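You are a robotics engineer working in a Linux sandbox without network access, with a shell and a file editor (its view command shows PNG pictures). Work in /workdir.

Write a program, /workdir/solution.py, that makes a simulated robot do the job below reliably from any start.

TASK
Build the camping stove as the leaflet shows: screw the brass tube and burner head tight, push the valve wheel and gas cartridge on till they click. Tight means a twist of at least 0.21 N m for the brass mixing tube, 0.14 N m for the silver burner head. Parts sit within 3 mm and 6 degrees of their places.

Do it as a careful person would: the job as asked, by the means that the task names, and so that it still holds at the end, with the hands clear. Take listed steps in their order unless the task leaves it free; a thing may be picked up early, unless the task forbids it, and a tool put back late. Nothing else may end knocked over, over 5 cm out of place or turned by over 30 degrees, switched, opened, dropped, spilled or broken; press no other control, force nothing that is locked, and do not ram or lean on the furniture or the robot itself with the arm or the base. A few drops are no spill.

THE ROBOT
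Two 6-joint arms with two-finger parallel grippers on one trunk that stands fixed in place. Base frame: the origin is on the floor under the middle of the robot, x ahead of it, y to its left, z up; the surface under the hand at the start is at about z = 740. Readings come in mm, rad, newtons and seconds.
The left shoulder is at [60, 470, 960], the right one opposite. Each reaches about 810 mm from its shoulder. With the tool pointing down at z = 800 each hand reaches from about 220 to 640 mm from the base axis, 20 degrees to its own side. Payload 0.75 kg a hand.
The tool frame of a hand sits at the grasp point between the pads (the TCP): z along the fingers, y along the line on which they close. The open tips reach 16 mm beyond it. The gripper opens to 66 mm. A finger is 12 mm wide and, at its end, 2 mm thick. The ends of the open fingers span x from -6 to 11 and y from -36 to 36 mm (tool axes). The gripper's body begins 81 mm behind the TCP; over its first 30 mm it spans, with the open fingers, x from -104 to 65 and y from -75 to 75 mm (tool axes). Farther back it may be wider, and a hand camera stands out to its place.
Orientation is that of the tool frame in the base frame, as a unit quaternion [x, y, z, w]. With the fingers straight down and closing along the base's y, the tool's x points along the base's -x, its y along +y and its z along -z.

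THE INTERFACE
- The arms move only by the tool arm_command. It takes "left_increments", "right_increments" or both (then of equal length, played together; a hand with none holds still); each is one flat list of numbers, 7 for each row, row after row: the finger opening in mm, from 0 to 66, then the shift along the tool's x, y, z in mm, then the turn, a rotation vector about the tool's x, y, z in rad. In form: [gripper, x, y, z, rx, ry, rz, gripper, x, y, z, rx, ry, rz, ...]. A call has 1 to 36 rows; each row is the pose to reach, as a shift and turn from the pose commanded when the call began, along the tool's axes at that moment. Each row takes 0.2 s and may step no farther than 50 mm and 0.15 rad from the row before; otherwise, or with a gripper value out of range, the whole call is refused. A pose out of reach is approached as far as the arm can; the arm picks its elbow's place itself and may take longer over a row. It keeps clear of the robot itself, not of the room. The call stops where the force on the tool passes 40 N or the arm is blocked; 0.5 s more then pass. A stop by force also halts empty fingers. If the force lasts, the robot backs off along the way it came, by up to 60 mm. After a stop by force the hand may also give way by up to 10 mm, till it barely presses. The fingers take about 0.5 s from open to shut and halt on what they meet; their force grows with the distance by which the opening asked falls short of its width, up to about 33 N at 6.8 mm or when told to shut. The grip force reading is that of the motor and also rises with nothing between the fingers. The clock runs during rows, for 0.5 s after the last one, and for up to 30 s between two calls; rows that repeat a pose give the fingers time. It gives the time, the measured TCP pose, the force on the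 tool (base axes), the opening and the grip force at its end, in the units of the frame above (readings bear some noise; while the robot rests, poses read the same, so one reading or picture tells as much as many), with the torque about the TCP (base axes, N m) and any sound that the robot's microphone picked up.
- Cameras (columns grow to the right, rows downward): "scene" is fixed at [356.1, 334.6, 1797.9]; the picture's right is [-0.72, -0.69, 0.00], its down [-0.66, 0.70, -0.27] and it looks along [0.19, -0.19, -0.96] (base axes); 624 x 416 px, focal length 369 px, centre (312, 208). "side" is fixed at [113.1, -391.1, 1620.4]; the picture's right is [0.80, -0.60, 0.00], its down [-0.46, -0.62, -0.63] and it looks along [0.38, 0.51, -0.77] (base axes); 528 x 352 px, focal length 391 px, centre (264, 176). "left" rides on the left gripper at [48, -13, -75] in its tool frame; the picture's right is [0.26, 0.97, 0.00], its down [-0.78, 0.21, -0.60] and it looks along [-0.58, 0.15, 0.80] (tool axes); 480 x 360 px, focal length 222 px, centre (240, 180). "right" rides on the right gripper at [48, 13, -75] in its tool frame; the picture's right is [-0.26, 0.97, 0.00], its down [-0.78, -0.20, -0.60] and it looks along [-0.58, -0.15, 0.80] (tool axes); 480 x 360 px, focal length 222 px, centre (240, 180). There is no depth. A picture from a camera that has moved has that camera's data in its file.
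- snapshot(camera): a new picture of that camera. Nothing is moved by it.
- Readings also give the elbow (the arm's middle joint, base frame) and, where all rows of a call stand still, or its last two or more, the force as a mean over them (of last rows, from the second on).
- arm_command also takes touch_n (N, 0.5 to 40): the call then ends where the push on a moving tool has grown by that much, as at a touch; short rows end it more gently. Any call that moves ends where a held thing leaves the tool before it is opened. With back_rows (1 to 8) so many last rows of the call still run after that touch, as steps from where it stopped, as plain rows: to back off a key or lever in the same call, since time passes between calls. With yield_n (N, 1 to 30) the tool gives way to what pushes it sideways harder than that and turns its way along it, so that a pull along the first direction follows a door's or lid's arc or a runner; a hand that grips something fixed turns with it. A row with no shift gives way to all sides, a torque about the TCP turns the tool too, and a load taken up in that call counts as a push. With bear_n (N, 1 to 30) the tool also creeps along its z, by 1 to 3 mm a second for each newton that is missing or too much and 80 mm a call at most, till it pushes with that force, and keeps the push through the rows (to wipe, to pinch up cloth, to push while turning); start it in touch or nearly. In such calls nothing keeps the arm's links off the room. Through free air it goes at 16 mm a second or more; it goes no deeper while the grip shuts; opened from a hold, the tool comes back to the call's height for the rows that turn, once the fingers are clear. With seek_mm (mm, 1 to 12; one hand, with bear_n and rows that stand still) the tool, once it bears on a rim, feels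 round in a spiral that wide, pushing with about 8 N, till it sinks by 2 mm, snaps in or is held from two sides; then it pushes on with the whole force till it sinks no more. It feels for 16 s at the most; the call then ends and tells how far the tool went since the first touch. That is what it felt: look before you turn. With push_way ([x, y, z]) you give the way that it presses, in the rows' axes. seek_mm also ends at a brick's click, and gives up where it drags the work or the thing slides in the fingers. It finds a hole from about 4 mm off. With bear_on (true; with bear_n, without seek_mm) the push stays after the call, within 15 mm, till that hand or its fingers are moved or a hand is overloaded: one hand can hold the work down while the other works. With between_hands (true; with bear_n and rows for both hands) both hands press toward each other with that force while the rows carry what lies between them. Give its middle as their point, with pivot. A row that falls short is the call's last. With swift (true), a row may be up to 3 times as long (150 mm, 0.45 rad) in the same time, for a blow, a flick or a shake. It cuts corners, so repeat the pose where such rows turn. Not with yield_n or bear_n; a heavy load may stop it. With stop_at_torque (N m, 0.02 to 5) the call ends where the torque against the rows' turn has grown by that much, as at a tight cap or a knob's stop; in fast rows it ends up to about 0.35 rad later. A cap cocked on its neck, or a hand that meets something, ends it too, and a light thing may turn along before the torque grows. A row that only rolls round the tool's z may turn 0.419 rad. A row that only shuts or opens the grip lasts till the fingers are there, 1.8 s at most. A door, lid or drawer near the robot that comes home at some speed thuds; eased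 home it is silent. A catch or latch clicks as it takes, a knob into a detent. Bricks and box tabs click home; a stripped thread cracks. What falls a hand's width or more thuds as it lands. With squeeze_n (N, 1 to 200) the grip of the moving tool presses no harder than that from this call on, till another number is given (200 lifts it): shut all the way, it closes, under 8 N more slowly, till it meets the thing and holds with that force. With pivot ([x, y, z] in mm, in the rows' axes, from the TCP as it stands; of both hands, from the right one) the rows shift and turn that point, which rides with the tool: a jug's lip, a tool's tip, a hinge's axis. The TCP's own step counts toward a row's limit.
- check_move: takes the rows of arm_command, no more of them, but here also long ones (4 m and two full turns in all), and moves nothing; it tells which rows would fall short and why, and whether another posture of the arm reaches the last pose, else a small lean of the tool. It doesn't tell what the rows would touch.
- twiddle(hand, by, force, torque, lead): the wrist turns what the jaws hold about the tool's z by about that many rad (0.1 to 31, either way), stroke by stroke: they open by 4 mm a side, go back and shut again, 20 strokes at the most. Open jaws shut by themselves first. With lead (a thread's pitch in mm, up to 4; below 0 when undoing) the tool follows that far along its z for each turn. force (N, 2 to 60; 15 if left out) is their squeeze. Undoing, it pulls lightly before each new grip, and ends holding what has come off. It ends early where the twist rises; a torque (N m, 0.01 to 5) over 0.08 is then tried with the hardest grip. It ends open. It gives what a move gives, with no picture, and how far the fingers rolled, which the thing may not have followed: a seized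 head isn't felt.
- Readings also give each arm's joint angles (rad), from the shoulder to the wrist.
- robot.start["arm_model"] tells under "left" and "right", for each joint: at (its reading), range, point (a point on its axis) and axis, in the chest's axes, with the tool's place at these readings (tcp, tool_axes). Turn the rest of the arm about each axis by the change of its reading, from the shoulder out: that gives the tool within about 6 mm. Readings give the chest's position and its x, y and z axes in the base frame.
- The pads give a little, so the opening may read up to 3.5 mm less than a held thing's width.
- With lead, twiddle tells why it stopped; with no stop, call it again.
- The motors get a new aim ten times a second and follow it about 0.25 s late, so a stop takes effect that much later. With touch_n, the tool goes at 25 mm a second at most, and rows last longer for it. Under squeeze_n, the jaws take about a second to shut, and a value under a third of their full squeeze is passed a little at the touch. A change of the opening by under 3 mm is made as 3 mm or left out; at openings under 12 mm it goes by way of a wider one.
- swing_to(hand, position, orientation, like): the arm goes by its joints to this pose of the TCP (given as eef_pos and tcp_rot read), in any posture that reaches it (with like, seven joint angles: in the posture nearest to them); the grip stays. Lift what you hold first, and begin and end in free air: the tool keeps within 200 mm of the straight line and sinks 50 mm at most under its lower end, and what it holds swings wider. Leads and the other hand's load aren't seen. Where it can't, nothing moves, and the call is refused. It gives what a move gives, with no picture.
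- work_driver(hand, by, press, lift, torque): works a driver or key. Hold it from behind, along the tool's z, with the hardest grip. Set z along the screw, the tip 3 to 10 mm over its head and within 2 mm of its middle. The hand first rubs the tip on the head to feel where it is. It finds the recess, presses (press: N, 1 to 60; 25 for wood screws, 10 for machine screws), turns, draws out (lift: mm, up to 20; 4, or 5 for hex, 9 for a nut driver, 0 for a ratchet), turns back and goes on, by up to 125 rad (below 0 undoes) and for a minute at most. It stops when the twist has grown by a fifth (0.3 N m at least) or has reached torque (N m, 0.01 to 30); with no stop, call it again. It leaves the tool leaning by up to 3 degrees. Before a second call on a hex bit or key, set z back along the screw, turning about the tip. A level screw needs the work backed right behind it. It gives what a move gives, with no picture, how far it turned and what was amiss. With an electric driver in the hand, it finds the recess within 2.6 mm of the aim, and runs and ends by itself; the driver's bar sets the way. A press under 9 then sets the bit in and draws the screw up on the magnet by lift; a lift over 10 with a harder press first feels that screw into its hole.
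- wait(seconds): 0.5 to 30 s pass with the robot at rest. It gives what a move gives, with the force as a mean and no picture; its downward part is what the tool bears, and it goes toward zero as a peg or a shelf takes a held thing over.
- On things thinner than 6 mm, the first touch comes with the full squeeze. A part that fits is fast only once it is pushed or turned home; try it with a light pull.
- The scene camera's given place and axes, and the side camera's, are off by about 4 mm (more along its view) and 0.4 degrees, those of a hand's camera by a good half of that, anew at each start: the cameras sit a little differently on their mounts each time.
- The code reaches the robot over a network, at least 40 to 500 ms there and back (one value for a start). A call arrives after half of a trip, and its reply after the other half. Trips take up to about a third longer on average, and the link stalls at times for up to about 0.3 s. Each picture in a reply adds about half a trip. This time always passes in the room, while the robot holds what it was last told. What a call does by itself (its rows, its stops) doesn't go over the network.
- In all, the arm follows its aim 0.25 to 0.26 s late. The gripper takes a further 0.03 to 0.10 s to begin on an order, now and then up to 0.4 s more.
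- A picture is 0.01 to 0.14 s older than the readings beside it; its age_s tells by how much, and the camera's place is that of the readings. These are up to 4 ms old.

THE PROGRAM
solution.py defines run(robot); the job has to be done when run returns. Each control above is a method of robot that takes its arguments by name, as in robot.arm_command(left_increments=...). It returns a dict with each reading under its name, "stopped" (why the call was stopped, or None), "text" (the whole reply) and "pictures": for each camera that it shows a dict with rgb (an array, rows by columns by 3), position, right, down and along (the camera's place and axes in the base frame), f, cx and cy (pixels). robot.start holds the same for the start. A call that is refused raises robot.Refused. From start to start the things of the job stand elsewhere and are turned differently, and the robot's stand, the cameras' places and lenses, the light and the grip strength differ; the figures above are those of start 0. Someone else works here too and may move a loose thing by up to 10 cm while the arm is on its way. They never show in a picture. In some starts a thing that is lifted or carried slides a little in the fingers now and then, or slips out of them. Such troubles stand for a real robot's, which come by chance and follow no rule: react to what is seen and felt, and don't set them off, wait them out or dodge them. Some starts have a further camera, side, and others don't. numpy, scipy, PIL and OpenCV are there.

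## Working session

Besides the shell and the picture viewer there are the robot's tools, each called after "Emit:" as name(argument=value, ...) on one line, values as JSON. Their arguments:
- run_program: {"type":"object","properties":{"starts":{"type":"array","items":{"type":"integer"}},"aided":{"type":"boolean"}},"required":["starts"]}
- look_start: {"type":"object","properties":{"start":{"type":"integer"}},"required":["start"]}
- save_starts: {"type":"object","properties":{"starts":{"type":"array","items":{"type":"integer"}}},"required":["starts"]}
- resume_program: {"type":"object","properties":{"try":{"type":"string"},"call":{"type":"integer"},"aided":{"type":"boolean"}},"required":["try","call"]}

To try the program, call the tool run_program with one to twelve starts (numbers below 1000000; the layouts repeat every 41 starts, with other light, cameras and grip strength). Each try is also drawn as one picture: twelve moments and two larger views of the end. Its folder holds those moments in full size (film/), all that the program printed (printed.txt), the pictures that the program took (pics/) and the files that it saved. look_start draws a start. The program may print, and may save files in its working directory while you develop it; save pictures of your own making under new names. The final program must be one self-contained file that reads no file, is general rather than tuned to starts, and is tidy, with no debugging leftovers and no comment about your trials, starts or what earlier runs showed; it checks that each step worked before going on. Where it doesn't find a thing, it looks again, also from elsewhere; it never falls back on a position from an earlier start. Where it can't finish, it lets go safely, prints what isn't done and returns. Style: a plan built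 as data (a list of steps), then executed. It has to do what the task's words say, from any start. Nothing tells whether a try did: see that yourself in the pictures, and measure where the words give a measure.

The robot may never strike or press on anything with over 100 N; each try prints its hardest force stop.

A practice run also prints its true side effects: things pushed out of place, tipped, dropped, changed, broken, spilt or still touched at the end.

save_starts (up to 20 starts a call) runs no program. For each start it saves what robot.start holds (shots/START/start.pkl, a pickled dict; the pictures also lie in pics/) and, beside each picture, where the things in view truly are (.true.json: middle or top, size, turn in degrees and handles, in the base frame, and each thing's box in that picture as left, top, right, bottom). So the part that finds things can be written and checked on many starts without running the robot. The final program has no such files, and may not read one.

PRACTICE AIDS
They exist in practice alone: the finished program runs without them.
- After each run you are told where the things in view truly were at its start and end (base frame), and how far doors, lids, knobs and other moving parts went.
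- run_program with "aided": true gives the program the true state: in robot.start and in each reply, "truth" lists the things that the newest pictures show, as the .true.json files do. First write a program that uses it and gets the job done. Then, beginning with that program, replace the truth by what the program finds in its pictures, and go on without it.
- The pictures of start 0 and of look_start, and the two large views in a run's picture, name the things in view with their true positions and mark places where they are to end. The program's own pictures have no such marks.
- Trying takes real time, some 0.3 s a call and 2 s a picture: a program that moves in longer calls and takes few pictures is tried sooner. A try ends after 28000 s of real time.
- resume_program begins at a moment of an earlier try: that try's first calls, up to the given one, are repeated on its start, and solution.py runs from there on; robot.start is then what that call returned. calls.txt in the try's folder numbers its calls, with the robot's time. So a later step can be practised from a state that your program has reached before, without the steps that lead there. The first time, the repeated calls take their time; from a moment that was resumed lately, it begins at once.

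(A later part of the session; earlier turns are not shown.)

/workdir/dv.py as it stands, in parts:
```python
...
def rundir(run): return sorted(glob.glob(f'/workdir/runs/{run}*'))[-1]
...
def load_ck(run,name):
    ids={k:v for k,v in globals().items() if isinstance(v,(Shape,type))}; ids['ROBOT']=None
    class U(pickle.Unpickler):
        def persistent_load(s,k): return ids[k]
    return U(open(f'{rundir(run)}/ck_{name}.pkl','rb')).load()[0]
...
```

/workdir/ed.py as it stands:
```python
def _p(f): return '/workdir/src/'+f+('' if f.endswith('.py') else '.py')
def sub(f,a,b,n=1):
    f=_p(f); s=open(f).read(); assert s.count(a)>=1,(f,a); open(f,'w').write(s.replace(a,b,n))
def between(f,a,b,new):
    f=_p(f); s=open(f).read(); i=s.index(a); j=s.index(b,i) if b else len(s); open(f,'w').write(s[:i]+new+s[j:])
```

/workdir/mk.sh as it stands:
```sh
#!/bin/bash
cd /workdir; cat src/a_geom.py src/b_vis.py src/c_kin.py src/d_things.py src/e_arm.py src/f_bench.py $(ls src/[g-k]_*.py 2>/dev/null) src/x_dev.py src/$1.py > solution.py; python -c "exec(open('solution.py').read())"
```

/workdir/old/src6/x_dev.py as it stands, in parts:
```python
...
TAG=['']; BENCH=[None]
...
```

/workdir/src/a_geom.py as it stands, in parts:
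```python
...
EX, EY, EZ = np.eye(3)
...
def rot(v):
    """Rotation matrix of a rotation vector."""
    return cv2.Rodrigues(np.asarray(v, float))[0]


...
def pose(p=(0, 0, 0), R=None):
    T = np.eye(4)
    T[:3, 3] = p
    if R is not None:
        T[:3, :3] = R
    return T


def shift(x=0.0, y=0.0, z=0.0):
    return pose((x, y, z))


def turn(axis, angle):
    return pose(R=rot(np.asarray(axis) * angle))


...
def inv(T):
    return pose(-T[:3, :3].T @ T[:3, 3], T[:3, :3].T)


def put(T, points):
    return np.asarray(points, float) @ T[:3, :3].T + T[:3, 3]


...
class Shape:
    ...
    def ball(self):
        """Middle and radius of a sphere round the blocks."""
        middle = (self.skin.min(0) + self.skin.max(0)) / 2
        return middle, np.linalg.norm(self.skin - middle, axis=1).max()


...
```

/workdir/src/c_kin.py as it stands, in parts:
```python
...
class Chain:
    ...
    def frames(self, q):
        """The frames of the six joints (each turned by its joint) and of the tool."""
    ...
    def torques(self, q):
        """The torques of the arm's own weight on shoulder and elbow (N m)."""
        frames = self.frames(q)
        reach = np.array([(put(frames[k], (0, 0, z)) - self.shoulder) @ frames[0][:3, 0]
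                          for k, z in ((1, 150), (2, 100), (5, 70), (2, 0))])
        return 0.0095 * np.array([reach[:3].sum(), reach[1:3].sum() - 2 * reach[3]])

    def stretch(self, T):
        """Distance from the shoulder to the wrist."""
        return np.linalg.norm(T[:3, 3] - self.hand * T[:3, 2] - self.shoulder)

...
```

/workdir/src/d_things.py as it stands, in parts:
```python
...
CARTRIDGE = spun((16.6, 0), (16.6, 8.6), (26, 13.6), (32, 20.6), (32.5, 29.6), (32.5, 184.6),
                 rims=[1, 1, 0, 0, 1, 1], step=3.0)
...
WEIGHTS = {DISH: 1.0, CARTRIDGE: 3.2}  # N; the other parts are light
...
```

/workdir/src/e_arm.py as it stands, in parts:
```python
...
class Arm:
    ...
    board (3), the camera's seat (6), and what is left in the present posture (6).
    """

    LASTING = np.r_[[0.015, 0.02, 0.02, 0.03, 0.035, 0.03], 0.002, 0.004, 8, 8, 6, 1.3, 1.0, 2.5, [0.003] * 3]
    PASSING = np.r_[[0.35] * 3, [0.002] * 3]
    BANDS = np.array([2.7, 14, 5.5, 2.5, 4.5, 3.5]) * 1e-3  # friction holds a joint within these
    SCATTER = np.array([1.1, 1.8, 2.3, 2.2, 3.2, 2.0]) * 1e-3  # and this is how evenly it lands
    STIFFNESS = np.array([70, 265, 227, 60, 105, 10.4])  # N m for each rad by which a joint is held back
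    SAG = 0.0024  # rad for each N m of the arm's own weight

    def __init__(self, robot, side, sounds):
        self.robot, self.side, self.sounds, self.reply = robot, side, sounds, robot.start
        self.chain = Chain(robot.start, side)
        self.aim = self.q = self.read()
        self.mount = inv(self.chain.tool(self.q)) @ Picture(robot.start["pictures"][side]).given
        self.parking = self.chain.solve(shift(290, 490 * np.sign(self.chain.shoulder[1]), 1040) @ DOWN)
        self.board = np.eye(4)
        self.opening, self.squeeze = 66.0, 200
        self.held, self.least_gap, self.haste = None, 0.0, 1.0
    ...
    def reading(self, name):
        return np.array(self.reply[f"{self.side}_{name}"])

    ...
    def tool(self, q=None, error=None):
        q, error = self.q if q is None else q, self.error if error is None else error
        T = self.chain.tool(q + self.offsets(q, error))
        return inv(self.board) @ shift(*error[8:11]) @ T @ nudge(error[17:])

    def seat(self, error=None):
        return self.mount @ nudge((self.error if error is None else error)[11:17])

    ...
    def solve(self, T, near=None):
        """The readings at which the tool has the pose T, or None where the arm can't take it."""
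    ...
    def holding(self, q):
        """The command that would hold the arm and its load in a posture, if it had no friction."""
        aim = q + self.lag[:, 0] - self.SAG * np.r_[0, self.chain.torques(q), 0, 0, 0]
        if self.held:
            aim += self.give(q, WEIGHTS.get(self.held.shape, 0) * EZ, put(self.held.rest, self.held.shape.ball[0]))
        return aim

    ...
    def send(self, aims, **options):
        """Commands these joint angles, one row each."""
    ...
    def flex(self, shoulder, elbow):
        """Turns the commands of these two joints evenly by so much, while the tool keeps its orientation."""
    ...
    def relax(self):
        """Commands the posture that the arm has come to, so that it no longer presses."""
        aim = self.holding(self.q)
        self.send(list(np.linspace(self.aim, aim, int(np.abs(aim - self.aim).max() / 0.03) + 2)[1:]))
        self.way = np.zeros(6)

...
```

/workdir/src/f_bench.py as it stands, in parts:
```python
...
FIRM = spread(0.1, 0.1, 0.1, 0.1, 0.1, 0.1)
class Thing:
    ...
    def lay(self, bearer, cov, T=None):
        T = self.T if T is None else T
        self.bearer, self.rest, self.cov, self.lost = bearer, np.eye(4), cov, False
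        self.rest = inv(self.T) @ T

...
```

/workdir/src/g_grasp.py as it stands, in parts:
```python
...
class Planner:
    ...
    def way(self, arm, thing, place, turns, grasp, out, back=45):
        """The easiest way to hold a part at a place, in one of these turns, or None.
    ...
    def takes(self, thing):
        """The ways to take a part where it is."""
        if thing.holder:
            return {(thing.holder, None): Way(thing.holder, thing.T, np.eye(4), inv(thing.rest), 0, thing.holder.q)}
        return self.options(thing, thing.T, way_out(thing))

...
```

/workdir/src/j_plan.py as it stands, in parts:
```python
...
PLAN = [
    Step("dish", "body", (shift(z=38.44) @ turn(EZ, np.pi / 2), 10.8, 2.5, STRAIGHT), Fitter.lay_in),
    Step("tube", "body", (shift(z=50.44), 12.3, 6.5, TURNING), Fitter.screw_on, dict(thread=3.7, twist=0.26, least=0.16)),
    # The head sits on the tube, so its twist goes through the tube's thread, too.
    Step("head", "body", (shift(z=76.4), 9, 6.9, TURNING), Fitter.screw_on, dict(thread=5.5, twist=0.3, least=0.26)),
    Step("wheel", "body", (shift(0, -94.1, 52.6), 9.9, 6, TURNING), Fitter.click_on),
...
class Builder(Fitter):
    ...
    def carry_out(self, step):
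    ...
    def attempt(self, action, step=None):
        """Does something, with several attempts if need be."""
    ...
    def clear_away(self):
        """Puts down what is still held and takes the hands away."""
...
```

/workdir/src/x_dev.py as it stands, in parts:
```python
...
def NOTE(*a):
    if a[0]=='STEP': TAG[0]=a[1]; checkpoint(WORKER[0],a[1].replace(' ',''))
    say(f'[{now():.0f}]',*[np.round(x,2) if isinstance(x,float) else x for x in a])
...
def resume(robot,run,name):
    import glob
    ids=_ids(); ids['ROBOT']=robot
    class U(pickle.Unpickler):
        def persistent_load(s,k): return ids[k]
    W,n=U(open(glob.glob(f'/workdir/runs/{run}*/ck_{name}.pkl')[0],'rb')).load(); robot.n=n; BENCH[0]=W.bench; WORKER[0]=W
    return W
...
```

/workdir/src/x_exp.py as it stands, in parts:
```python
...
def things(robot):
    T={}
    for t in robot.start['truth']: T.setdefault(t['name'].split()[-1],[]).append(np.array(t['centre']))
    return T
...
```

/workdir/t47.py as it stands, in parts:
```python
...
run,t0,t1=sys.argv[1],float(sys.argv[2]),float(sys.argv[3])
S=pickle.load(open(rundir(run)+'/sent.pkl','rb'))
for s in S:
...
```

```bash
cd /workdir; for s in 651 628; do d=$(ls -d runs/047*$s*); echo == $s; grep -E "pull|EXP|!!|CHECKP|TROUBLE|pick" $d/notes.txt | sed 's/(the readings.*//; s/the force on the tool passed its limit//' | cut -c1-200 | head -44; done
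```

```text
== 651
[243] pull 3.0 44.46 [ 0.04 -0.03 -0.08] [ 0.03  0.2  -0.72  0.01  0.17  0.09] [-1.1  0.6  6.4] 0.58
[245] pull 5.19 44.39 [-0.07 -0.08 -0.02] [-0.43 -0.31 -0.74 -1.5   0.46  0.04] [ 26.8   5.5 -10.7] 0.85
[247] pull 6.62 42.5 [-2.08 -0.34  0.2 ] [-0.99 -3.49 -0.27 -1.45  0.47 -0.16] [22.4  6.2 -8.2] 0.78
[249] pull 7.42 39.44 [-5.24 -1.    0.47] [-2.35 -8.57  0.6  -0.96  0.5  -0.38] [18.1  4.2 -6.2] 0.84
[251] pull 8.61 37.07 [-7.75 -1.54  0.81] [ -3.04 -12.49   1.02  -1.42   0.27  -0.71] [25.3  7.9 -6. ] 0.87
[253] pull 9.71 34.29 [-10.61  -2.1    1.03] [ -4.24 -16.59   1.88  -1.8    0.42  -0.88] [24.7  9.1 -4.9] 0.84
[255] pull 10.1 30.51 [-14.5   -3.37   1.55] [ -5.54 -23.01   3.18  -1.43   0.16  -1.44] [18.4  7.3 -6. ] 0.5
[257] pull 10.82 27.28 [-17.87  -4.44   2.06] [ -7.19 -28.3    4.    -1.84   0.18  -1.75] [23.9  8.6 -5.6] 0.75
[259] pull 11.33 23.41 [-21.77  -5.37   2.3 ] [ -8.72 -34.28   5.35  -2.04   0.25  -2.02] [23.4  9.3 -5.2] 0.5
[261] pull 11.76 19.59 [-25.63  -6.67   2.73] [-10.41 -40.46   6.72  -2.03   0.26  -2.38] [23.6  9.3 -4.7] 0.33
[263] pull 12.02 15.35 [-29.95  -8.1    3.24] [-12.41 -47.15   8.22  -2.09   0.35  -2.86] [23.9  9.1  0.1] 0.22
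[266] pull 11.99 10.73 [-34.72  -9.67   3.93] [-14.85 -54.72   9.81  -2.47   0.18  -3.3 ] [21.1  9.7  0. ] 0.29
[268] pull 11.89 5.66 [-39.75 -11.51   4.4 ] [-17.29 -62.41  11.81  -2.61   0.21  -3.85] [23.   9.1  0.1] 0.01
[270] pull 12.21 1.89 [-43.46 -13.23   4.88] [-19.2  -68.31  13.37  -2.73   0.31  -4.23] [21.7 10.9  0.4] -0.19
[324] pick right cartridge gap 64.7 off [ 1.4  -0.38 -0.56 -0.17  0.3  -0.2 ]
CHECKPOINT held call 113
[325] EXP [ 0.33 -1.97 -1.76 -8.97 11.26 16.  ] aim-q [  2.31 -33.89 -17.13  -5.37  17.61   9.77] [13.3  6.3 -7.2] [ 0.2  -0.25 -0.19] 1.22
[326] EXP [ -2.22  -9.09  -3.4  -21.7   37.37  33.  ] aim-q [  4.53 -48.8  -25.74  -1.22  12.44   0.58] [ 19.   10.3 -11.2] [ 0.17 -0.18 -0.22] 2.96
[328] EXP [  0.53  -5.44  -9.17 -18.27  36.41  19.  ] aim-q [  4.   -67.36 -28.57   1.16   8.5    3.82] [ 15.9   7.8 -16. ] [ 0.07 -0.19 -0.12] 4.52
  !! call 117 arm_command t=329.0 ['stopped in row 3 (right hand):  at 40 N 
[329] EXP [  1.92  -1.19 -11.71 -14.01  31.84  26.  ] aim-q [ -1.59 -30.5  -15.33   5.95  -2.74  -1.23] [-15.2  -7.9   0.7] [ 0.18 -0.24 -0.14] 5.43
[330] EXP [ -2.28   0.07 -10.31  -9.73  28.84  30.  ] aim-q [  0.69 -54.57 -17.02   2.11   1.25 -11.17] [ 3.4  2.8 -7.6] [ 0.27 -0.17 -0.25] 5.85
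[331] EXP [ -0.45  -3.7  -11.12 -15.96  39.08   5.  ] aim-q [  1.14 -74.87 -17.89   5.75  -4.82   2.75] [ 10.6   5.4 -13.7] [ 0.14 -0.2  -0.09] 6.52
[333] EXP [  0.11  -1.46 -10.21 -11.06  32.61  17.  ] aim-q [  1.03 -97.41 -19.68   5.59  -4.24   3.66] [ 26.7  13.4 -19.4] [ 0.19 -0.11 -0.08] 6.95
  !! call 121 arm_command t=333.8 ['stopped in row 3 (right hand):  at 40 N 
[334] EXP [  0.28   0.25 -12.41  -7.91  26.41   6.  ] aim-q [ -1.59 -30.29 -15.12   6.    -2.44  -1.71] [-16.4  -8.6   0.9] [-0.03 -0.03 -0.03] 7.97
== 628
[259] pull 3.0 44.28 [-0.17  0.16  0.05] [ 0.21 -0.07  0.34 -0.38 -0.49 -0.41] [-0.6  1.2  4.5] -0.4
[262] pull 5.1 44.27 [-0.12  0.2   0.05] [-0.42 -0.77  0.03 -1.64  0.76 -0.13] [25.3  7.4 -8.7] 0.21
[264] pull 6.59 42.19 [-2.46 -0.33  0.3 ] [-1.26 -3.68  0.35 -1.17  0.74 -0.06] [ 19.9   4.7 -10.5] 0.42
[267] pull 7.45 39.44 [-5.29 -1.21  0.63] [-2.39 -8.65  1.04 -1.13  0.24 -0.19] [23.3  6.7 -8.3] 0.49
[270] pull 8.68 37.13 [-7.7  -1.71  0.9 ] [ -3.31 -12.37   1.55  -1.58   0.4   -0.53] [25.6  8.1 -5.8] 0.59
[272] pull 9.49 33.95 [-10.96  -2.73   1.28] [ -4.71 -17.48   2.08  -1.23   0.43  -0.79] [24.7  9.4 -7.3] 0.95
[275] pull 10.36 31.03 [-13.94  -3.67   1.62] [ -5.89 -22.31   3.22  -1.48   0.31  -1.1 ] [23.6  7.5 -0.1] 0.67
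[277] pull 10.44 26.42 [-18.69  -4.93   2.18] [ -7.8  -29.69   4.33  -1.72   0.31  -1.51] [22.9  9.7 -0.6] 0.83
[280] pull 11.08 22.94 [-22.26  -5.98   2.57] [ -9.39 -35.24   5.49  -2.     0.49  -1.82] [23.5  8.2 -0.9] 0.77
[283] pull 11.72 19.53 [-25.68  -7.2    2.96] [-11.06 -40.74   6.61  -2.31   0.37  -2.1 ] [22.8  9.8  0.2] 0.79
[285] pull 12.25 15.67 [-29.67  -8.39   3.47] [-12.76 -46.61   7.93  -2.27   0.32  -2.51] [25.5 10.9 -0.1] 0.66
[288] pull 12.19 10.88 [-34.49 -10.12   4.04] [-15.31 -54.27   9.37  -2.22   0.43  -2.94] [22.3  9.7  0.8] 0.91
[290] pull 12.14 6.2 [-39.14 -11.95   4.56] [-17.56 -61.83  11.42  -2.55   0.23  -3.38] [22.9 10.8 -0.4] 0.49
[293] pull 11.76 0.67 [-44.66 -14.11   5.24] [-20.59 -70.4   13.19  -2.92   0.37  -3.87] [21.3  9.2 -0.7] 0.74
[346] pick right cartridge gap 64.6 off [-0.52 -0.34  0.08  0.44 -0.05  0.16]
CHECKPOINT held call 112
[347] EXP [-1.82 -3.76 -0.6   6.01 18.23 -2.  ] aim-q [ -1.76 -31.02 -12.46   7.08   8.54 -15.22] [ 5.5  3.7 -5.6] [ 0.2  -0.32  0.01] 1.64
[348] EXP [ -4.74  -5.46 -10.16  16.05  44.73 -14.  ] aim-q [  2.98 -49.56 -14.3    1.7   -0.71 -13.5 ] [  8.8   6.9 -10.7] [ 0.15 -0.27 -0.08] 2.31
[350] EXP [  2.37 -11.77  -3.24   5.2   37.98 -24.  ] aim-q [  0.61 -61.79 -23.05   5.77  -3.14  -0.4 ] [  8.2   6.4 -14.4] [ 0.06 -0.27  0.07] 4.92
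[351] EXP [ -0.14  -1.47 -25.37  12.98  43.55 -14.  ] aim-q [  0.75 -84.32  -9.68   0.9  -11.1    3.85] [ 18.   12.6 -18.7] [ 0.02 -0.22  0.03] 10.0
  !! call 117 arm_command t=352.6 ['stopped in row 3 (right hand):  at 40 N 
[353] EXP [ 0.34 -0.41 -0.79  1.06  9.29 -4.  ] aim-q [ -0.7  -30.27 -13.02   2.06 -11.71   7.13] [-6.5 -4.9  0. ] [ 0.06 -0.22  0.06] 8.91
[354] EXP [-0.51 -0.27 -8.67  5.94 36.06 -7.  ] aim-q [ -0.19 -54.01 -16.35   3.03 -12.13   5.57] [-5.3 -3.9 -7.5] [ 0.04 -0.21  0.04] 6.77
[356] EXP [-0.31 -4.47 -7.23  4.94 34.97 -8.  ] aim-q [  0.13 -73.53 -21.12   4.21 -11.42   5.77] [  7.    5.3 -13.2] [ 0.02 -0.26  0.05] 7.36
[357] EXP [  1.9   -2.66 -21.19   2.98  40.08  -4.  ] aim-q [ -1.78 -94.87 -11.93   6.68 -15.8    2.62] [ 16.7  11.9 -18.4] [ 0.05 -0.23  0.04] 12.32
```

```bash
cd /workdir; python - <<'E'
from ed import *
between('e_arm','    def flex(self, shoulder, elbow):','    def relax(self):','''    def flex(self, shoulder, elbow):
        """Turns the commands of these two joints evenly by so much, while the tool keeps its orientation.

        What the shoulder has been too weak to lift is taken back, so that the wrist swings the load inward instead.
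        """
        start = self.aim.copy()
        start[1] = max(start[1], self.holding(self.q)[1] - self.lag[1, 1])
        R, wrist = self.chain.tool(start)[:3, :3], self.chain.frames(start + [0, shoulder, elbow, 0, 0, 0])[4][:3, 3]
        end = self.chain.solve(pose(wrist + self.chain.hand * R[:, 2], R), start)
        with suppress(Stopped):
            self.send(list(np.linspace(self.aim, end, int(max(abs(shoulder), abs(elbow)) / 0.012) + 2)[1:]))
        NOTE("  flex", shoulder, elbow, self.reading("wrist_force"), self.tool()[:3, 3], self.chain.stretch(self.chain.tool(self.q)), self.held.height, self.q[[1, 2, 4]])

    def haul(self):
        """Lifts a heavy load and draws it in, if the arm is stretched.

        There the frictions of shoulder and elbow read as a force that stops the arm, unless they
        cancel: so the two always turn the same way, up and down by turns.
        """
        for _ in range(50):
            if self.chain.stretch(self.chain.tool(self.q)) < 545:
                break
            if self.held.height < 95:
                self.flex(-0.034, -0.017)
            else:
                self.flex(0.03, 0.015)
                self.flex(0.01, 0.2)

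''')
E
cat > src/e22.py <<'E'
def main(robot):
    W=resume(robot,RUN,'held'); B=W.bench; TAG[0]='cartridge'
    step=PLAN[-1]; th=W.things['cartridge']; seat=W.seat(step); arm=th.holder
    W.attempt(lambda:W.carry_out(step),step)
    W.clear_away()
E
echo "RUN='047_start651'" >> src/e22.py; ./mk.sh e22
```

```text
(no output)
```

Emit:
resume_program(try="047_start651", call=113)

```text
start 651: the program ran to its end; ended at 568 s after 131 calls; force stops 4, the hardest at 40 N; side effects: none; picture: runs/048_start651/film.png
truly, at the start (base frame, mm): black slotted dish middle [479.0, -278.0, 763.0], turned -70.0 degrees; steel pot arm middle [474.0, 489.0, 789.0], turned 0.0 degrees; steel pot arm middle [474.0, 439.0, 789.0], turned 0.0 degrees; steel pot arm middle [474.0, 389.0, 789.0], turned 0.0 degrees; gold wind petal middle [608.0, 524.0, 784.0], turned 0.0 degrees; gold wind petal middle [608.0, 484.0, 784.0], turned 0.0 degrees; gold wind petal middle [608.0, 444.0, 784.0], turned 0.0 degrees; gold wind petal middle [608.0, 404.0, 784.0], turned 0.0 degrees; gold wind petal middle [608.0, 364.0, 784.0], turned 0.0 degrees; gold wind petal middle [608.0, 324.0, 784.0], turned 0.0 degrees; brass mixing tube middle [604.0, -61.0, 772.0], turned 58.0 degrees; silver burner head middle [595.0, 16.0, 762.0], turned 38.0 degrees; black valve wheel middle [455.0, -58.0, 763.0], turned 113.0 degrees; blue gas cartridge middle [673.0, -33.0, 787.0], turned -180.0 degrees; orange stove body middle [558.0, 166.0, 786.0], turned -90.0 degrees; stove board middle [558.0, 140.0, 753.0], turned -90.0 degrees
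truly, at the end (base frame, mm): black slotted dish middle [478.0, -296.0, 763.0], turned -65.0 degrees; steel pot arm middle [406.0, 469.0, 789.0], turned 5.0 degrees; steel pot arm middle [410.0, 419.0, 789.0], turned 5.0 degrees; steel pot arm middle [415.0, 369.0, 789.0], turned 5.0 degrees; gold wind petal middle [537.0, 513.0, 784.0], turned 5.0 degrees; gold wind petal middle [541.0, 473.0, 784.0], turned 5.0 degrees; gold wind petal middle [544.0, 433.0, 784.0], turned 5.0 degrees; gold wind petal middle [548.0, 393.0, 784.0], turned 5.0 degrees; gold wind petal middle [551.0, 353.0, 784.0], turned 5.0 degrees; gold wind petal middle [555.0, 313.0, 784.0], turned 5.0 degrees; brass mixing tube middle [588.0, -69.0, 772.0], turned 48.0 degrees; silver burner head middle [587.0, 22.0, 762.0], turned 32.0 degrees; black valve wheel middle [436.0, -78.0, 763.0], turned 118.0 degrees; blue gas cartridge middle [532.0, -18.0, 787.0], turned -175.0 degrees; green hiking shorts middle [629.0, -543.0, 773.0], its own corners (two of the hem, then the upper outer ends) [[581.0, -533.0, 741.0], [587.0, -650.0, 741.0], [696.0, -664.0, 745.0], [722.0, -515.0, 743.0]], the middle of its top edge [650.0, -619.0, 741.0], 19% lying open
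Trying again: the right hand doesn't get to where it should.
```

```bash
cd /workdir; d=$(ls -d runs/048*); grep -E "flex|!!|TROUBLE|push|try|toward|route" $d/notes.txt | sed 's/(the readings.*//; s/the force on the tool passed its limit//' | cut -c1-170 | head -90
```

```text
[328]   flex -0.03 -0.02 [16.7  8.9 -9.7] [ 107.46 -270.66   44.44] 589.14 1.67 [1.15 0.67 0.73]
[329]   flex -0.03 -0.02 [ 13.7   7.  -15.7] [ 102.92 -273.23   48.71] 589.76 3.98 [1.14 0.66 0.78]
[330]   flex -0.03 -0.02 [ 20.1  10.3 -18. ] [  99.03 -274.16   52.65] 591.51 6.23 [1.14 0.63 0.83]
  !! call 117 arm_command t=330.9 ['stopped in row 3 (right hand):  at 40 N 
[331]   flex -0.03 -0.02 [-4.1 -1.8  1.4] [  97.78 -274.25   54.14] 591.93 7.28 [1.14 0.63 0.85]
[332]   flex -0.03 -0.02 [ 1.7  0.5 -9.3] [  93.98 -276.79   54.77] 592.87 6.46 [1.14 0.61 0.89]
  !! call 119 arm_command t=333.4 ['stopped in row 3 (right hand):  at 40 N 
[333]   flex -0.03 -0.02 [-17.2  -9.4   1.2] [  91.45 -278.79   56.32] 592.22 6.85 [1.13 0.62 0.91]
[335]   flex -0.03 -0.02 [ 10.1   5.6 -10. ] [  87.83 -280.23   57.1 ] 592.87 6.82 [1.13 0.61 0.94]
[336]   flex -0.03 -0.02 [ 20.8  11.1 -12.1] [  83.73 -283.12   60.8 ] 593.28 8.87 [1.12 0.6  0.98]
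[338]   flex -0.03 -0.02 [ 19.8  11.3 -15.5] [  79.03 -285.61   61.63] 593.94 8.14 [1.12 0.59 1.03]
  !! call 123 arm_command t=338.9 ['stopped in row 3 (right hand):  at 40 N 
[339]   flex -0.03 -0.02 [-11.9  -5.9  -0.5] [  76.   -287.72   64.23] 594.65 9.28 [1.12 0.58 1.06]
[340]   flex -0.03 -0.02 [ 2.2  2.4 -9.8] [  70.75 -290.     65.66] 595.45 9.35 [1.12 0.57 1.11]
[342]   flex -0.03 -0.02 [ 19.   10.9 -13.3] [  66.96 -292.43   68.35] 595.73 10.77 [1.12 0.56 1.14]
[343]   flex -0.03 -0.02 [ 10.9   6.3 -12. ] [  61.71 -295.01   77.09] 596.98 18.09 [1.11 0.54 1.2 ]
  !! call 127 arm_command t=344.4 ['stopped in row 3 (right hand):  at 40 N 
[344]   flex -0.03 -0.02 [5.9 2.4 0. ] [  57.03 -297.06   80.22] 597.52 20.25 [1.11 0.53 1.24]
[346]   flex -0.03 -0.02 [  8.5   3.7 -10.8] [  51.37 -300.46   82.55] 598.28 21.16 [1.11 0.51 1.29]
[347]   flex -0.03 -0.02 [  6.8   3.7 -10.3] [  47.12 -302.71   91.81] 599.39 29.35 [1.1  0.49 1.35]
[348]   flex -0.03 -0.02 [11.   6.1 -9.9] [  42.5  -304.98   99.87] 599.92 36.41 [1.09 0.48 1.39]
[349]   flex -0.03 -0.02 [19.6 11.1 -7.6] [  37.83 -306.75  110.45] 600.4 46.43 [1.08 0.46 1.43]
[350]   flex -0.03 -0.02 [ 5.9  2.7 -9.5] [  32.65 -309.41  121.83] 600.91 57.01 [1.07 0.45 1.48]
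[352]   flex -0.03 -0.02 [28.7 15.3 -3.8] [  27.9  -311.91  137.02] 601.51 71.38 [1.05 0.44 1.53]
[353]   flex -0.03 -0.02 [22.7 11.7 -4.2] [  23.2  -314.03  152.02] 602.19 85.93 [1.03 0.42 1.57]
[354]   flex -0.03 -0.02 [15.9  8.1 -7. ] [  17.69 -316.63  166.72] 602.93 100.01 [1.02 0.39 1.63]
[355]   flex 0.03 0.02 [-18.8 -10.4  -4.8] [  21.22 -315.07  153.01] 602.4 86.49 [1.03 0.41 1.59]
[360]   flex 0.01 0.2 [10.3  3.8  5.7] [  24.98 -313.43   92.23] 593.72 26.35 [1.04 0.6  1.39]
[361]   flex -0.03 -0.02 [16.3  8.8 -8.3] [  17.8  -316.13   91.96] 593.83 24.55 [1.04 0.6  1.43]
[362]   flex -0.03 -0.02 [ 2.3  0.8 -9.5] [  14.43 -317.99  107.13] 595.69 39.08 [1.03 0.56 1.49]
[363]   flex -0.03 -0.02 [17.2  9.8 -8.2] [   9.5  -320.53  114.52] 596.43 45.37 [1.03 0.55 1.54]
[364]   flex -0.03 -0.02 [ 0.6 -0.1 -8.6] [   4.2  -322.88  127.68] 597.42 57.74 [1.01 0.53 1.59]
[366]   flex -0.03 -0.02 [ 4.8  2.4 -8.3] [  -1.59 -325.71  136.77] 597.69 66.05 [1.   0.53 1.63]
[367]   flex -0.03 -0.02 [23.8 12.8 -4.5] [  -5.5  -327.57  150.48] 598.09 79.41 [0.98 0.52 1.66]
[368]   flex -0.03 -0.02 [17.   9.2 -5.5] [ -11.48 -330.31  164.48] 599.54 92.7 [0.97 0.49 1.73]
[369]   flex -0.03 -0.02 [-9.1 -5.1 -6.5] [ -17.47 -332.4   188.16] 601.79 116.31 [0.96 0.43 1.8 ]
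[371]   flex 0.03 0.02 [0.4 1.  1.5] [ -12.99 -330.18  165.74] 599.24 94.09 [0.97 0.49 1.73]
[375]   flex 0.01 0.2 [0.6 0.1 1.1] [ -11.84 -329.19   99.93] 588.94 28.21 [0.99 0.67 1.54]
[376]   flex -0.03 -0.02 [ 2.9  3.  -8.6] [ -18.17 -332.12  101.66] 589.28 28.83 [0.99 0.67 1.58]
[377]   flex -0.03 -0.02 [ 8.4  4.6 -9.6] [ -23.27 -334.92  110.55] 589.56 36.77 [0.98 0.66 1.62]
[378]   flex -0.03 -0.02 [ 3.9  2.3 -9.8] [ -27.49 -336.93  125.22] 591.1 50.85 [0.96 0.64 1.68]
[379]   flex -0.03 -0.02 [12.6  5.9 -8.9] [ -32.44 -338.79  136.94] 591.56 61.89 [0.95 0.63 1.72]
[381]   flex -0.03 -0.02 [ 7.   4.  -8.9] [ -37.55 -340.83  151.98] 592.97 76.65 [0.94 0.61 1.77]
[382]   flex -0.03 -0.02 [ 8.5  4.4 -9.4] [ -43.45 -342.96  165.23] 594.04 89.54 [0.92 0.59 1.82]
[383]   flex -0.03 -0.02 [ 4.1  1.5 -8.4] [ -48.13 -345.51  181.14] 595.86 104.9 [0.91 0.56 1.87]
[384]   flex 0.03 0.02 [-10.4  -6.1  -2.1] [ -44.06 -342.68  166.19] 594.89 90.48 [0.93 0.58 1.83]
[388]   flex 0.01 0.2 [1.6 1.3 0.3] [ -44.73 -343.34  102.38] 580.97 26.76 [0.94 0.77 1.63]
[390]   flex -0.03 -0.02 [-0.1  0.  -7.8] [ -50.19 -346.21  107.31] 581.88 30.96 [0.94 0.76 1.68]
[391]   flex -0.03 -0.02 [10.3  5.7 -9.9] [ -54.41 -348.29  117.89] 583.15 40.71 [0.93 0.75 1.72]
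[392]   flex -0.03 -0.02 [ 10.    5.  -10.3] [ -59.52 -350.71  128.34] 584.31 50.64 [0.92 0.73 1.77]
[393]   flex -0.03 -0.02 [12.2  6.6 -8.8] [ -64.28 -352.43  141.21] 585.39 63.09 [0.91 0.72 1.82]
[394]   flex -0.03 -0.02 [ 6.1  2.2 -9.6] [ -68.96 -354.55  154.99] 586.21 76.37 [0.89 0.71 1.86]
[396]   flex -0.03 -0.02 [15.4  9.  -6.2] [ -72.81 -356.25  172.39] 588.14 93.69 [0.88 0.68 1.91]
[397]   flex -0.03 -0.02 [ 3.5  1.9 -9. ] [ -78.94 -358.71  187.37] 589.08 108.21 [0.86 0.67 1.96]
[398]   flex 0.03 0.02 [-20.6 -10.   -6.2] [ -74.65 -356.05  174.35] 589.15 95.51 [0.88 0.67 1.93]
[402]   flex 0.01 0.2 [0.8 0.9 0.4] [ -77.64 -358.16  111.46] 572.18 32.72 [0.89 0.87 1.73]
[403]   flex -0.03 -0.02 [11.   4.3 -8.5] [ -83.03 -361.09  116.3 ] 573.1 36.93 [0.89 0.86 1.78]
[404]   flex -0.03 -0.02 [  5.1   2.  -10.8] [ -86.96 -362.97  127.68] 574.2 47.69 [0.88 0.85 1.82]
[430]   toward [0. 0.] 18.3 -> [ 8.94  9.64 22.13  0.39 -0.52  0.86] [-11.1  -8.2   8.9]
[432]   toward [0. 0.] 13.3 -> [11.56 10.1  18.18  0.57 -0.99  0.94] [-9.1 -9.5  9.8]
[439] TROUBLE the right hand doesn't get to where it should
[455]   toward [0. 0.] 18.3 -> [-3.19  7.67 11.39  0.72  0.24 -0.42] [-11.4  -9.6  14.7]
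[456]   toward [0. 0.] 13.3 -> [-1.17  7.66  9.7   0.8  -0.12 -0.18] [-10.8  -9.8  15.7]
[464]   try 0 [0. 0.] [0. 0.] [2.05 3.07 9.11]
[467]   toward [0. 0.] 5.3 -> [ 1.93  7.72  5.17  0.6  -0.   -0.07] [-12.3 -12.   18.2]
[468]   push 8 3.5 -> [ 1.72  7.3   5.18  0.36 -0.02 -0.15] [  0.1 -13.5   9.5] [0.2  0.18 0.18]
[472]   push 11 3.5 -> [-1.14  6.11  2.14  0.06  0.3  -0.06] [  3.2 -12.9   8. ] [-0.26  0.1   0.27]
[475]   push 14 3.5 -> [-1.44  6.49  0.91  0.18  0.42  0.12] [ -2.3 -17.2   9.1] [0.06 0.31 0.36]
  !! call 197 arm_command t=477.8 ['stopped in row 3 (right hand): the arm was blocked; the commanded pose is now the measured one']
  !! call 199 arm_command t=481.2 ['heard: snap', 'stopped in row 3 (right hand): the arm was blocked; the commanded pose is now the measured one']
[484]   push 2 12 -> [-0.67  5.79 -3.15 -0.    0.21  0.23] [-4.3 -4.3 21.7] [ 0.21 -0.18 -0.13]
[485]   push 0 12 -> [-0.58  5.52 -3.2  -0.13  0.24  0.25] [-6.8 -4.7 23.4] [ 0.23 -0.18 -0.12]
[487]   push 0 4 -> [-0.31  5.5  -3.33 -0.14  0.08  0.19] [-2.8 -2.4 10.5] [ 0.22 -0.14 -0.03]
```

```bash
cd /workdir; cat src/c_kin.py | sed -n 1,78p; cat > t49.py <<'E'
from dv import *
np.set_printoptions(precision=2)
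W=load_ck('047_start651','held'); arm=W.bench.right; th=W.things['cartridge']
def tq(arm,q,rest):
    p=put(arm.chain.tool(q)@rest,CARTRIDGE.ball[0])-arm.chain.shoulder
    return arm.chain.torques(q)[0],3.2*np.hypot(*p[:2])/1000
for run in ('046_start651','046_start621','046_start636','046_start654','046_start618','046_start639','046_start647'):
    S=pickle.load(open(rundir(run)+'/sent.pkl','rb')); k=[i for i,s in enumerate(S) if s['held']=='cartridge'][0]
    print(run)
    for a,b in zip(S[k-1:k+6],S[k:k+7]):
        if b['side']=='right' and b['aim'][1]<a['aim'][1]-.1 or b['stop']:
            T=arm.chain.tool(a['q']); r=np.hypot(*(T[:2,3]-arm.chain.shoulder[:2]))
            print('  ',a['q'],np.round([arm.chain.torques(a['q'])[0],3.2*r/1000,arm.chain.torques(a['q'])[0]+3.2*r/1000],2),'moved',round(b['q'][1]-a['q'][1],3),'STOP' if b['stop'] else '')
th.lay(None,FIRM); arm.held=None
th.rest=shift(115, -141.9, 32.5) @ turn(EX, np.pi / 2)
for (a,k),w in sorted(W.planner.takes(th).items(),key=lambda x:x[1].cost)[:40]:
    t=tq(a,w.q,inv(w.grasp)); print(a.side,k,round(w.cost,1),w.q,round(a.chain.stretch(a.chain.tool(w.q))),np.round([*t,sum(t)],2))
E
OMP_NUM_THREADS=1 python t49.py
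```

```text
# ---------------------------------------------------------------- kinematics
class Chain:
    """One arm: waist, shoulder, elbow, forearm roll, wrist bend, wrist roll."""

    USED = [0, 1, 3, 4, 5, 6]
    CRANK = 0.196  # the upper arm leans forward by this at a reading of zero

    def __init__(self, start, side):
        model = start["arm_model"][side]
        points = np.array(model["point"])
        self.shoulder = np.array(start["chest position"]).round() + points[1]
        self.upper = np.linalg.norm(points[3] - points[1])
        self.fore = np.linalg.norm(points[5] - points[3])
        self.hand = np.linalg.norm(model["tcp"] - points[5])
        mirror = np.sign(model["axis"][0][2])
        self.signs = np.array([mirror, 1, 1, mirror, 1, mirror])
        self.low, self.high = np.array(model["range"])[self.USED].T

    def frames(self, q):
        """The frames of the six joints (each turned by its joint) and of the tool."""
        a = q * self.signs
        steps = [(self.shoulder, EZ), ((0, 0, 0), EY),
                 (self.upper * np.array([np.sin(self.CRANK), 0, np.cos(self.CRANK)]), EY),
                 ((0, 0, self.fore), EZ), ((0, 0, 0), EY), ((0, 0, 0), EZ)]
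        T, out = np.eye(4), []
        for (offset, axis), angle in zip(steps, a):
            T = T @ pose(offset, rot(axis * angle))
            out.append(T)
        return out + [T @ shift(z=self.hand)]

    def tool(self, q):
        return self.frames(q)[-1]

    def jacobian(self, q):
        """Shift of the TCP and turn of the tool (base axes) for each joint."""
        frames = self.frames(q)
        axes = np.array([F[:3, k] * s for F, k, s in zip(frames, (2, 1, 1, 2, 1, 2), self.signs)])
        levers = frames[-1][:3, 3] - np.array([F[:3, 3] for F in frames[:6]])
        return np.vstack([np.cross(axes, levers).T, axes.T])

    def torques(self, q):
        """The torques of the arm's own weight on shoulder and elbow (N m)."""
        frames = self.frames(q)
        reach = np.array([(put(frames[k], (0, 0, z)) - self.shoulder) @ frames[0][:3, 0]
                          for k, z in ((1, 150), (2, 100), (5, 70), (2, 0))])
        return 0.0095 * np.array([reach[:3].sum(), reach[1:3].sum() - 2 * reach[3]])

    def stretch(self, T):
        """Distance from the shoulder to the wrist."""
        return np.linalg.norm(T[:3, 3] - self.hand * T[:3, 2] - self.shoulder)

    def elbow_room(self, q):
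        """How far the wrist keeps from the robot's trunk (mm)."""
        x, y, z = self.frames(q)[4][:3, 3] - self.shoulder
        return min(np.hypot(x, y) - 200, max(x - 120, z - 80))

    def easy(self, q):
        """Whether a posture keeps well off the joints' ends, the trunk and the arm's singular postures."""
        inside = (q > self.low + 0.06).all() and (q < self.high - 0.06).all()
        return inside and q[4] > 0.12 and q[2] > 0.4 and self.elbow_room(q) > 0

    def solve(self, T, near=None):
        """Joint angles for a tool pose, elbow up; a pose too far away gives a straight arm."""
        w = T[:3, 3] - self.hand * T[:3, 2] - self.shoulder
        d = np.linalg.norm(w)
        bend = np.arccos(np.clip((d * d - self.upper ** 2 - self.fore ** 2) / (2 * self.upper * self.fore), -1, 1))
        lean = np.arccos(w[2] / d) - np.arctan2(self.fore * np.sin(bend), self.upper + self.fore * np.cos(bend))
        waist = np.arctan2(w[1], w[0])
        M = (rot(EZ * waist) @ rot(EY * (lean + bend))).T @ T[:3, :3]
        wrist = [np.arctan2(M[1, 2], M[0, 2]), np.arccos(np.clip(M[2, 2], -1, 1)), np.arctan2(M[2, 1], -M[2, 0])]
        q = np.r_[waist, lean - self.CRANK, bend + self.CRANK, wrist] * self.signs
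        if near is not None:
            if abs(wrap(q[3] - near[3])) > np.pi / 2:
                q[3:] = q[3] + np.pi, -q[4], q[5] + np.pi
            q = near + wrap(q - near)
        return q
046_start651
   [ 0.62  1.1   0.8  -0.18  0.54 -0.96] [10.89  2.27 13.16] moved -0.016 STOP
   [ 0.62  1.08  0.76 -0.14  0.69 -1.01] [10.87  2.23 13.11] moved -0.008 STOP
   [ 0.62  1.07  0.72 -0.12  0.8  -1.02] [10.85  2.2  13.05] moved -0.011 STOP
   [ 0.62  1.06  0.69 -0.11  0.93 -1.04] [10.81  2.16 12.96] moved -0.007 STOP
   [ 0.62  1.06  0.67 -0.11  1.04 -1.05] [10.75  2.11 12.86] moved -0.003 STOP
046_start621
   [ 0.65  1.1   0.8  -0.25  0.53 -0.93] [10.9   2.27 13.17] moved -0.017 STOP
   [ 0.64  1.08  0.76 -0.19  0.68 -0.98] [10.87  2.24 13.11] moved -0.011 STOP
   [ 0.64  0.95  0.85 -0.17  0.81 -1.02] [10.49  2.16 12.65] moved -0.08 
046_start636
   [ 0.56  1.07  0.79  0.06  0.68 -1.14] [10.82  2.22 13.03] moved -0.007 STOP
   [ 0.55  1.06  0.73  0.05  0.84 -1.13] [10.8   2.18 12.98] moved -0.007 STOP
   [ 0.55  1.06  0.71  0.05  0.96 -1.12] [10.75  2.13 12.88] moved -0.004 STOP
   [ 0.55  0.94  0.81  0.05  1.07 -1.11] [10.38  2.04 12.41] moved -0.114 
046_start654
   [ 0.4   1.03  0.84  0.18  0.88 -1.31] [10.58  2.08 12.66] moved -0.14 
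   [ 0.4   0.9   0.96  0.17  0.9  -1.31] [10.17  2.03 12.2 ] moved -0.085 
   [ 0.4   0.82  1.11  0.18  0.83 -1.32] [ 9.79  1.98 11.76] moved -0.218 
046_start618
   [ 0.48  1.03  0.82  0.25  1.03 -1.24] [10.52  2.02 12.54] moved -0.138 
   [ 0.48  0.89  0.94  0.25  1.04 -1.25] [10.11  1.97 12.08] moved -0.094 
   [ 0.48  0.8   1.09  0.26  0.98 -1.26] [ 9.7   1.91 11.61] moved -0.084 
046_start639
   [ 0.59  1.03  0.83  0.1   0.86 -1.11] [10.59  2.1  12.69] moved -0.138 
   [ 0.59  0.89  0.94  0.1   0.89 -1.1 ] [10.19  2.05 12.24] moved -0.084 
   [ 0.58  0.81  1.11  0.1   0.81 -1.11] [ 9.78  1.99 11.77] moved -0.213 
046_start647
   [ 0.6   1.04  0.83  0.07  0.86 -1.1 ] [10.63  2.1  12.73] moved -0.131 
   [ 0.59  0.91  0.92  0.07  0.89 -1.09] [10.27  2.06 12.33] moved -0.083 
   [ 0.59  0.83  1.08  0.07  0.81 -1.1 ] [ 9.89  2.   11.89] moved -0.079 
right 78 4.9 [ 0.47  1.11  0.78  0.55  0.66 -1.62] 581 [10.89  2.35 13.23]
right 56 5.1 [ 0.5   1.16  0.67  0.5   0.69 -1.54] 589 [11.05  2.34 13.39]
right 74 5.9 [ 0.47  1.12  0.76  0.55  0.67 -1.62] 582 [10.91  2.34 13.26]
right 47 6.1 [ 0.5   1.17  0.66  0.49  0.7  -1.53] 590 [11.08  2.34 13.42]
right 82 6.3 [ 0.39  1.16  0.76  1.02  0.76 -2.06] 582 [10.93  2.35 13.27]
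right 76 6.4 [ 0.56  1.16  0.6   0.05  0.81 -1.16] 593 [11.08  2.34 13.42]
right 69 6.9 [ 0.56  1.17  0.58  0.05  0.81 -1.16] 594 [11.1   2.34 13.44]
right 80 7.3 [ 0.39  1.17  0.75  1.02  0.76 -2.05] 583 [10.95  2.35 13.3 ]
right 64 33.9 [ 0.48  1.14  0.73  0.54  0.67 -1.61] 584 [10.97  2.34 13.31]
right 60 37.5 [ 0.47  1.16  0.82  1.19  0.56 -2.3 ] 577 [10.93  2.35 13.28]
right 66 37.5 [ 0.44  1.13  0.9   1.25  0.58 -2.39] 569 [10.79  2.35 13.14]
right 25 38.2 [ 0.53  1.09  0.89  0.62  0.4  -1.75] 570 [10.81  2.34 13.15]
right 8 39.6 [ 0.53  1.12  0.85  0.6   0.41 -1.73] 574 [10.88  2.34 13.22]
right 58 39.9 [ 0.58  1.07  0.87 -0.12  0.48 -1.03] 572 [10.78  2.34 13.12]
right 30 40.3 [ 0.58  1.1   0.83 -0.12  0.49 -1.04] 575 [10.85  2.34 13.19]
right 40 40.5 [ 0.48  1.16  0.69  0.53  0.68 -1.59] 587 [11.03  2.34 13.37]
right 17 40.9 [ 0.45  1.18  0.81  1.2   0.58 -2.33] 577 [10.94  2.35 13.29]
right 62 41.1 [ 0.44  1.13  0.88  1.24  0.58 -2.38] 571 [10.82  2.35 13.17]
right 49 41.1 [ 0.47  1.17  0.8   1.18  0.56 -2.29] 578 [10.96  2.35 13.31]
right 42 41.2 [ 0.44  1.15  0.85  1.23  0.58 -2.36] 574 [10.87  2.35 13.22]
right 53 41.9 [ 0.41  1.14  0.88  1.26  0.59 -2.41] 570 [10.81  2.35 13.16]
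right 71 41.9 [ 0.41  1.12  0.92  1.28  0.59 -2.44] 567 [10.74  2.35 13.09]
```

```bash
cd /workdir; python - <<'E'
from ed import *
between('e_arm','    def flex(self, shoulder, elbow):','    def relax(self):','''    def flex(self, shoulder, elbow, swing=0.0):
        """Turns the commands of these two joints evenly by so much; the tool keeps its orientation, or swings inward."""
        frames = self.chain.frames(self.aim + [0, shoulder, elbow, 0, 0, 0])
        R = rot(frames[1][:3, 1] * swing) @ self.chain.tool(self.aim)[:3, :3]
        end = self.chain.solve(pose(frames[4][:3, 3] + self.chain.hand * R[:, 2], R), self.aim)
        with suppress(Stopped):
            self.send(list(np.linspace(self.aim, end, int(max(abs(shoulder), abs(elbow), swing / 2) / 0.012) + 2)[1:]))
        NOTE("  flex", shoulder, elbow, swing, self.reading("wrist_force"), self.tool()[:3, 3], self.chain.stretch(self.chain.tool(self.q)), self.held.height, self.q[[1, 2, 4]])

    def haul(self):
        """Lifts a heavy load and draws it in, if the arm is stretched.

        Where the shoulder is too weak for it, the wrist swings it inward first. In a stretched arm the frictions of
        shoulder and elbow read as a force that stops it, unless they cancel: so the two always turn the same way.
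        """
        for _ in range(20):
            T, height = self.chain.tool(self.q), self.held.height
            if self.chain.stretch(T) < 545:
                break
            load = WEIGHTS[self.held.shape] * np.linalg.norm(T[:2, 3] - self.chain.shoulder[:2]) / 1000
            if self.chain.torques(self.q)[0] + load > self.STRENGTH and self.q[4] < 1.5:
                lead = self.holding(self.q)[1] - self.lag[1, 1] - self.aim[1]
                self.flex(lead, np.clip((height - 20) / 450, -0.04, 0), 0.09)
            else:
                rise = 0.04 + max(0, 110 - height) / 800
                self.flex(-rise, -rise / 2)
                if self.held.height > 60:
                    self.flex(0.03, 0.015)
                    self.flex(0.01, min(0.25, (self.held.height - 40) / 320))

''')
sub('e_arm','''    SAG = 0.0024  # rad for each N m of the arm's own weight
''','''    SAG = 0.0024  # rad for each N m of the arm's own weight
    STRENGTH = 12.7  # the most that the shoulder lifts briskly (N m)
''')
E
./mk.sh e22
```

```text
(no output)
```

Emit:
resume_program(try="047_start651", call=113)

```text
start 651: the program ran to its end; ended at 495 s after 94 calls; force stops 0; side effects: none; picture: runs/049_start651/film.png
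truly, at the start (base frame, mm): black slotted dish middle [479.0, -278.0, 763.0], turned -70.0 degrees; steel pot arm middle [474.0, 489.0, 789.0], turned 0.0 degrees; steel pot arm middle [474.0, 439.0, 789.0], turned 0.0 degrees; steel pot arm middle [474.0, 389.0, 789.0], turned 0.0 degrees; gold wind petal middle [608.0, 524.0, 784.0], turned 0.0 degrees; gold wind petal middle [608.0, 484.0, 784.0], turned 0.0 degrees; gold wind petal middle [608.0, 444.0, 784.0], turned 0.0 degrees; gold wind petal middle [608.0, 404.0, 784.0], turned 0.0 degrees; gold wind petal middle [608.0, 364.0, 784.0], turned 0.0 degrees; gold wind petal middle [608.0, 324.0, 784.0], turned 0.0 degrees; brass mixing tube middle [604.0, -61.0, 772.0], turned 58.0 degrees; silver burner head middle [595.0, 16.0, 762.0], turned 38.0 degrees; black valve wheel middle [455.0, -58.0, 763.0], turned 113.0 degrees; blue gas cartridge middle [673.0, -33.0, 787.0], turned -180.0 degrees; orange stove body middle [558.0, 166.0, 786.0], turned -90.0 degrees; stove board middle [558.0, 140.0, 753.0], turned -90.0 degrees
truly, at the end (base frame, mm): black slotted dish middle [478.0, -296.0, 763.0], turned -65.0 degrees; steel pot arm middle [406.0, 469.0, 789.0], turned 5.0 degrees; steel pot arm middle [410.0, 419.0, 789.0], turned 5.0 degrees; steel pot arm middle [415.0, 369.0, 789.0], turned 5.0 degrees; gold wind petal middle [537.0, 513.0, 784.0], turned 5.0 degrees; gold wind petal middle [541.0, 473.0, 784.0], turned 5.0 degrees; gold wind petal middle [544.0, 433.0, 784.0], turned 5.0 degrees; gold wind petal middle [548.0, 393.0, 784.0], turned 5.0 degrees; gold wind petal middle [551.0, 353.0, 784.0], turned 5.0 degrees; gold wind petal middle [555.0, 313.0, 784.0], turned 5.0 degrees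; brass mixing tube middle [583.0, -26.0, 772.0], turned 42.0 degrees; silver burner head middle [580.0, 38.0, 762.0], turned 18.0 degrees; black valve wheel middle [436.0, -78.0, 763.0], turned 118.0 degrees; blue gas cartridge middle [531.0, -18.0, 788.0], turned -176.0 degrees; green hiking shorts middle [629.0, -543.0, 773.0], its own corners (two of the hem, then the upper outer ends) [[581.0, -533.0, 741.0], [587.0, -650.0, 741.0], [696.0, -664.0, 745.0], [722.0, -515.0, 743.0]], the middle of its top edge [650.0, -619.0, 741.0], 19% lying open
Trying again: the right hand doesn't get to where it should.
```

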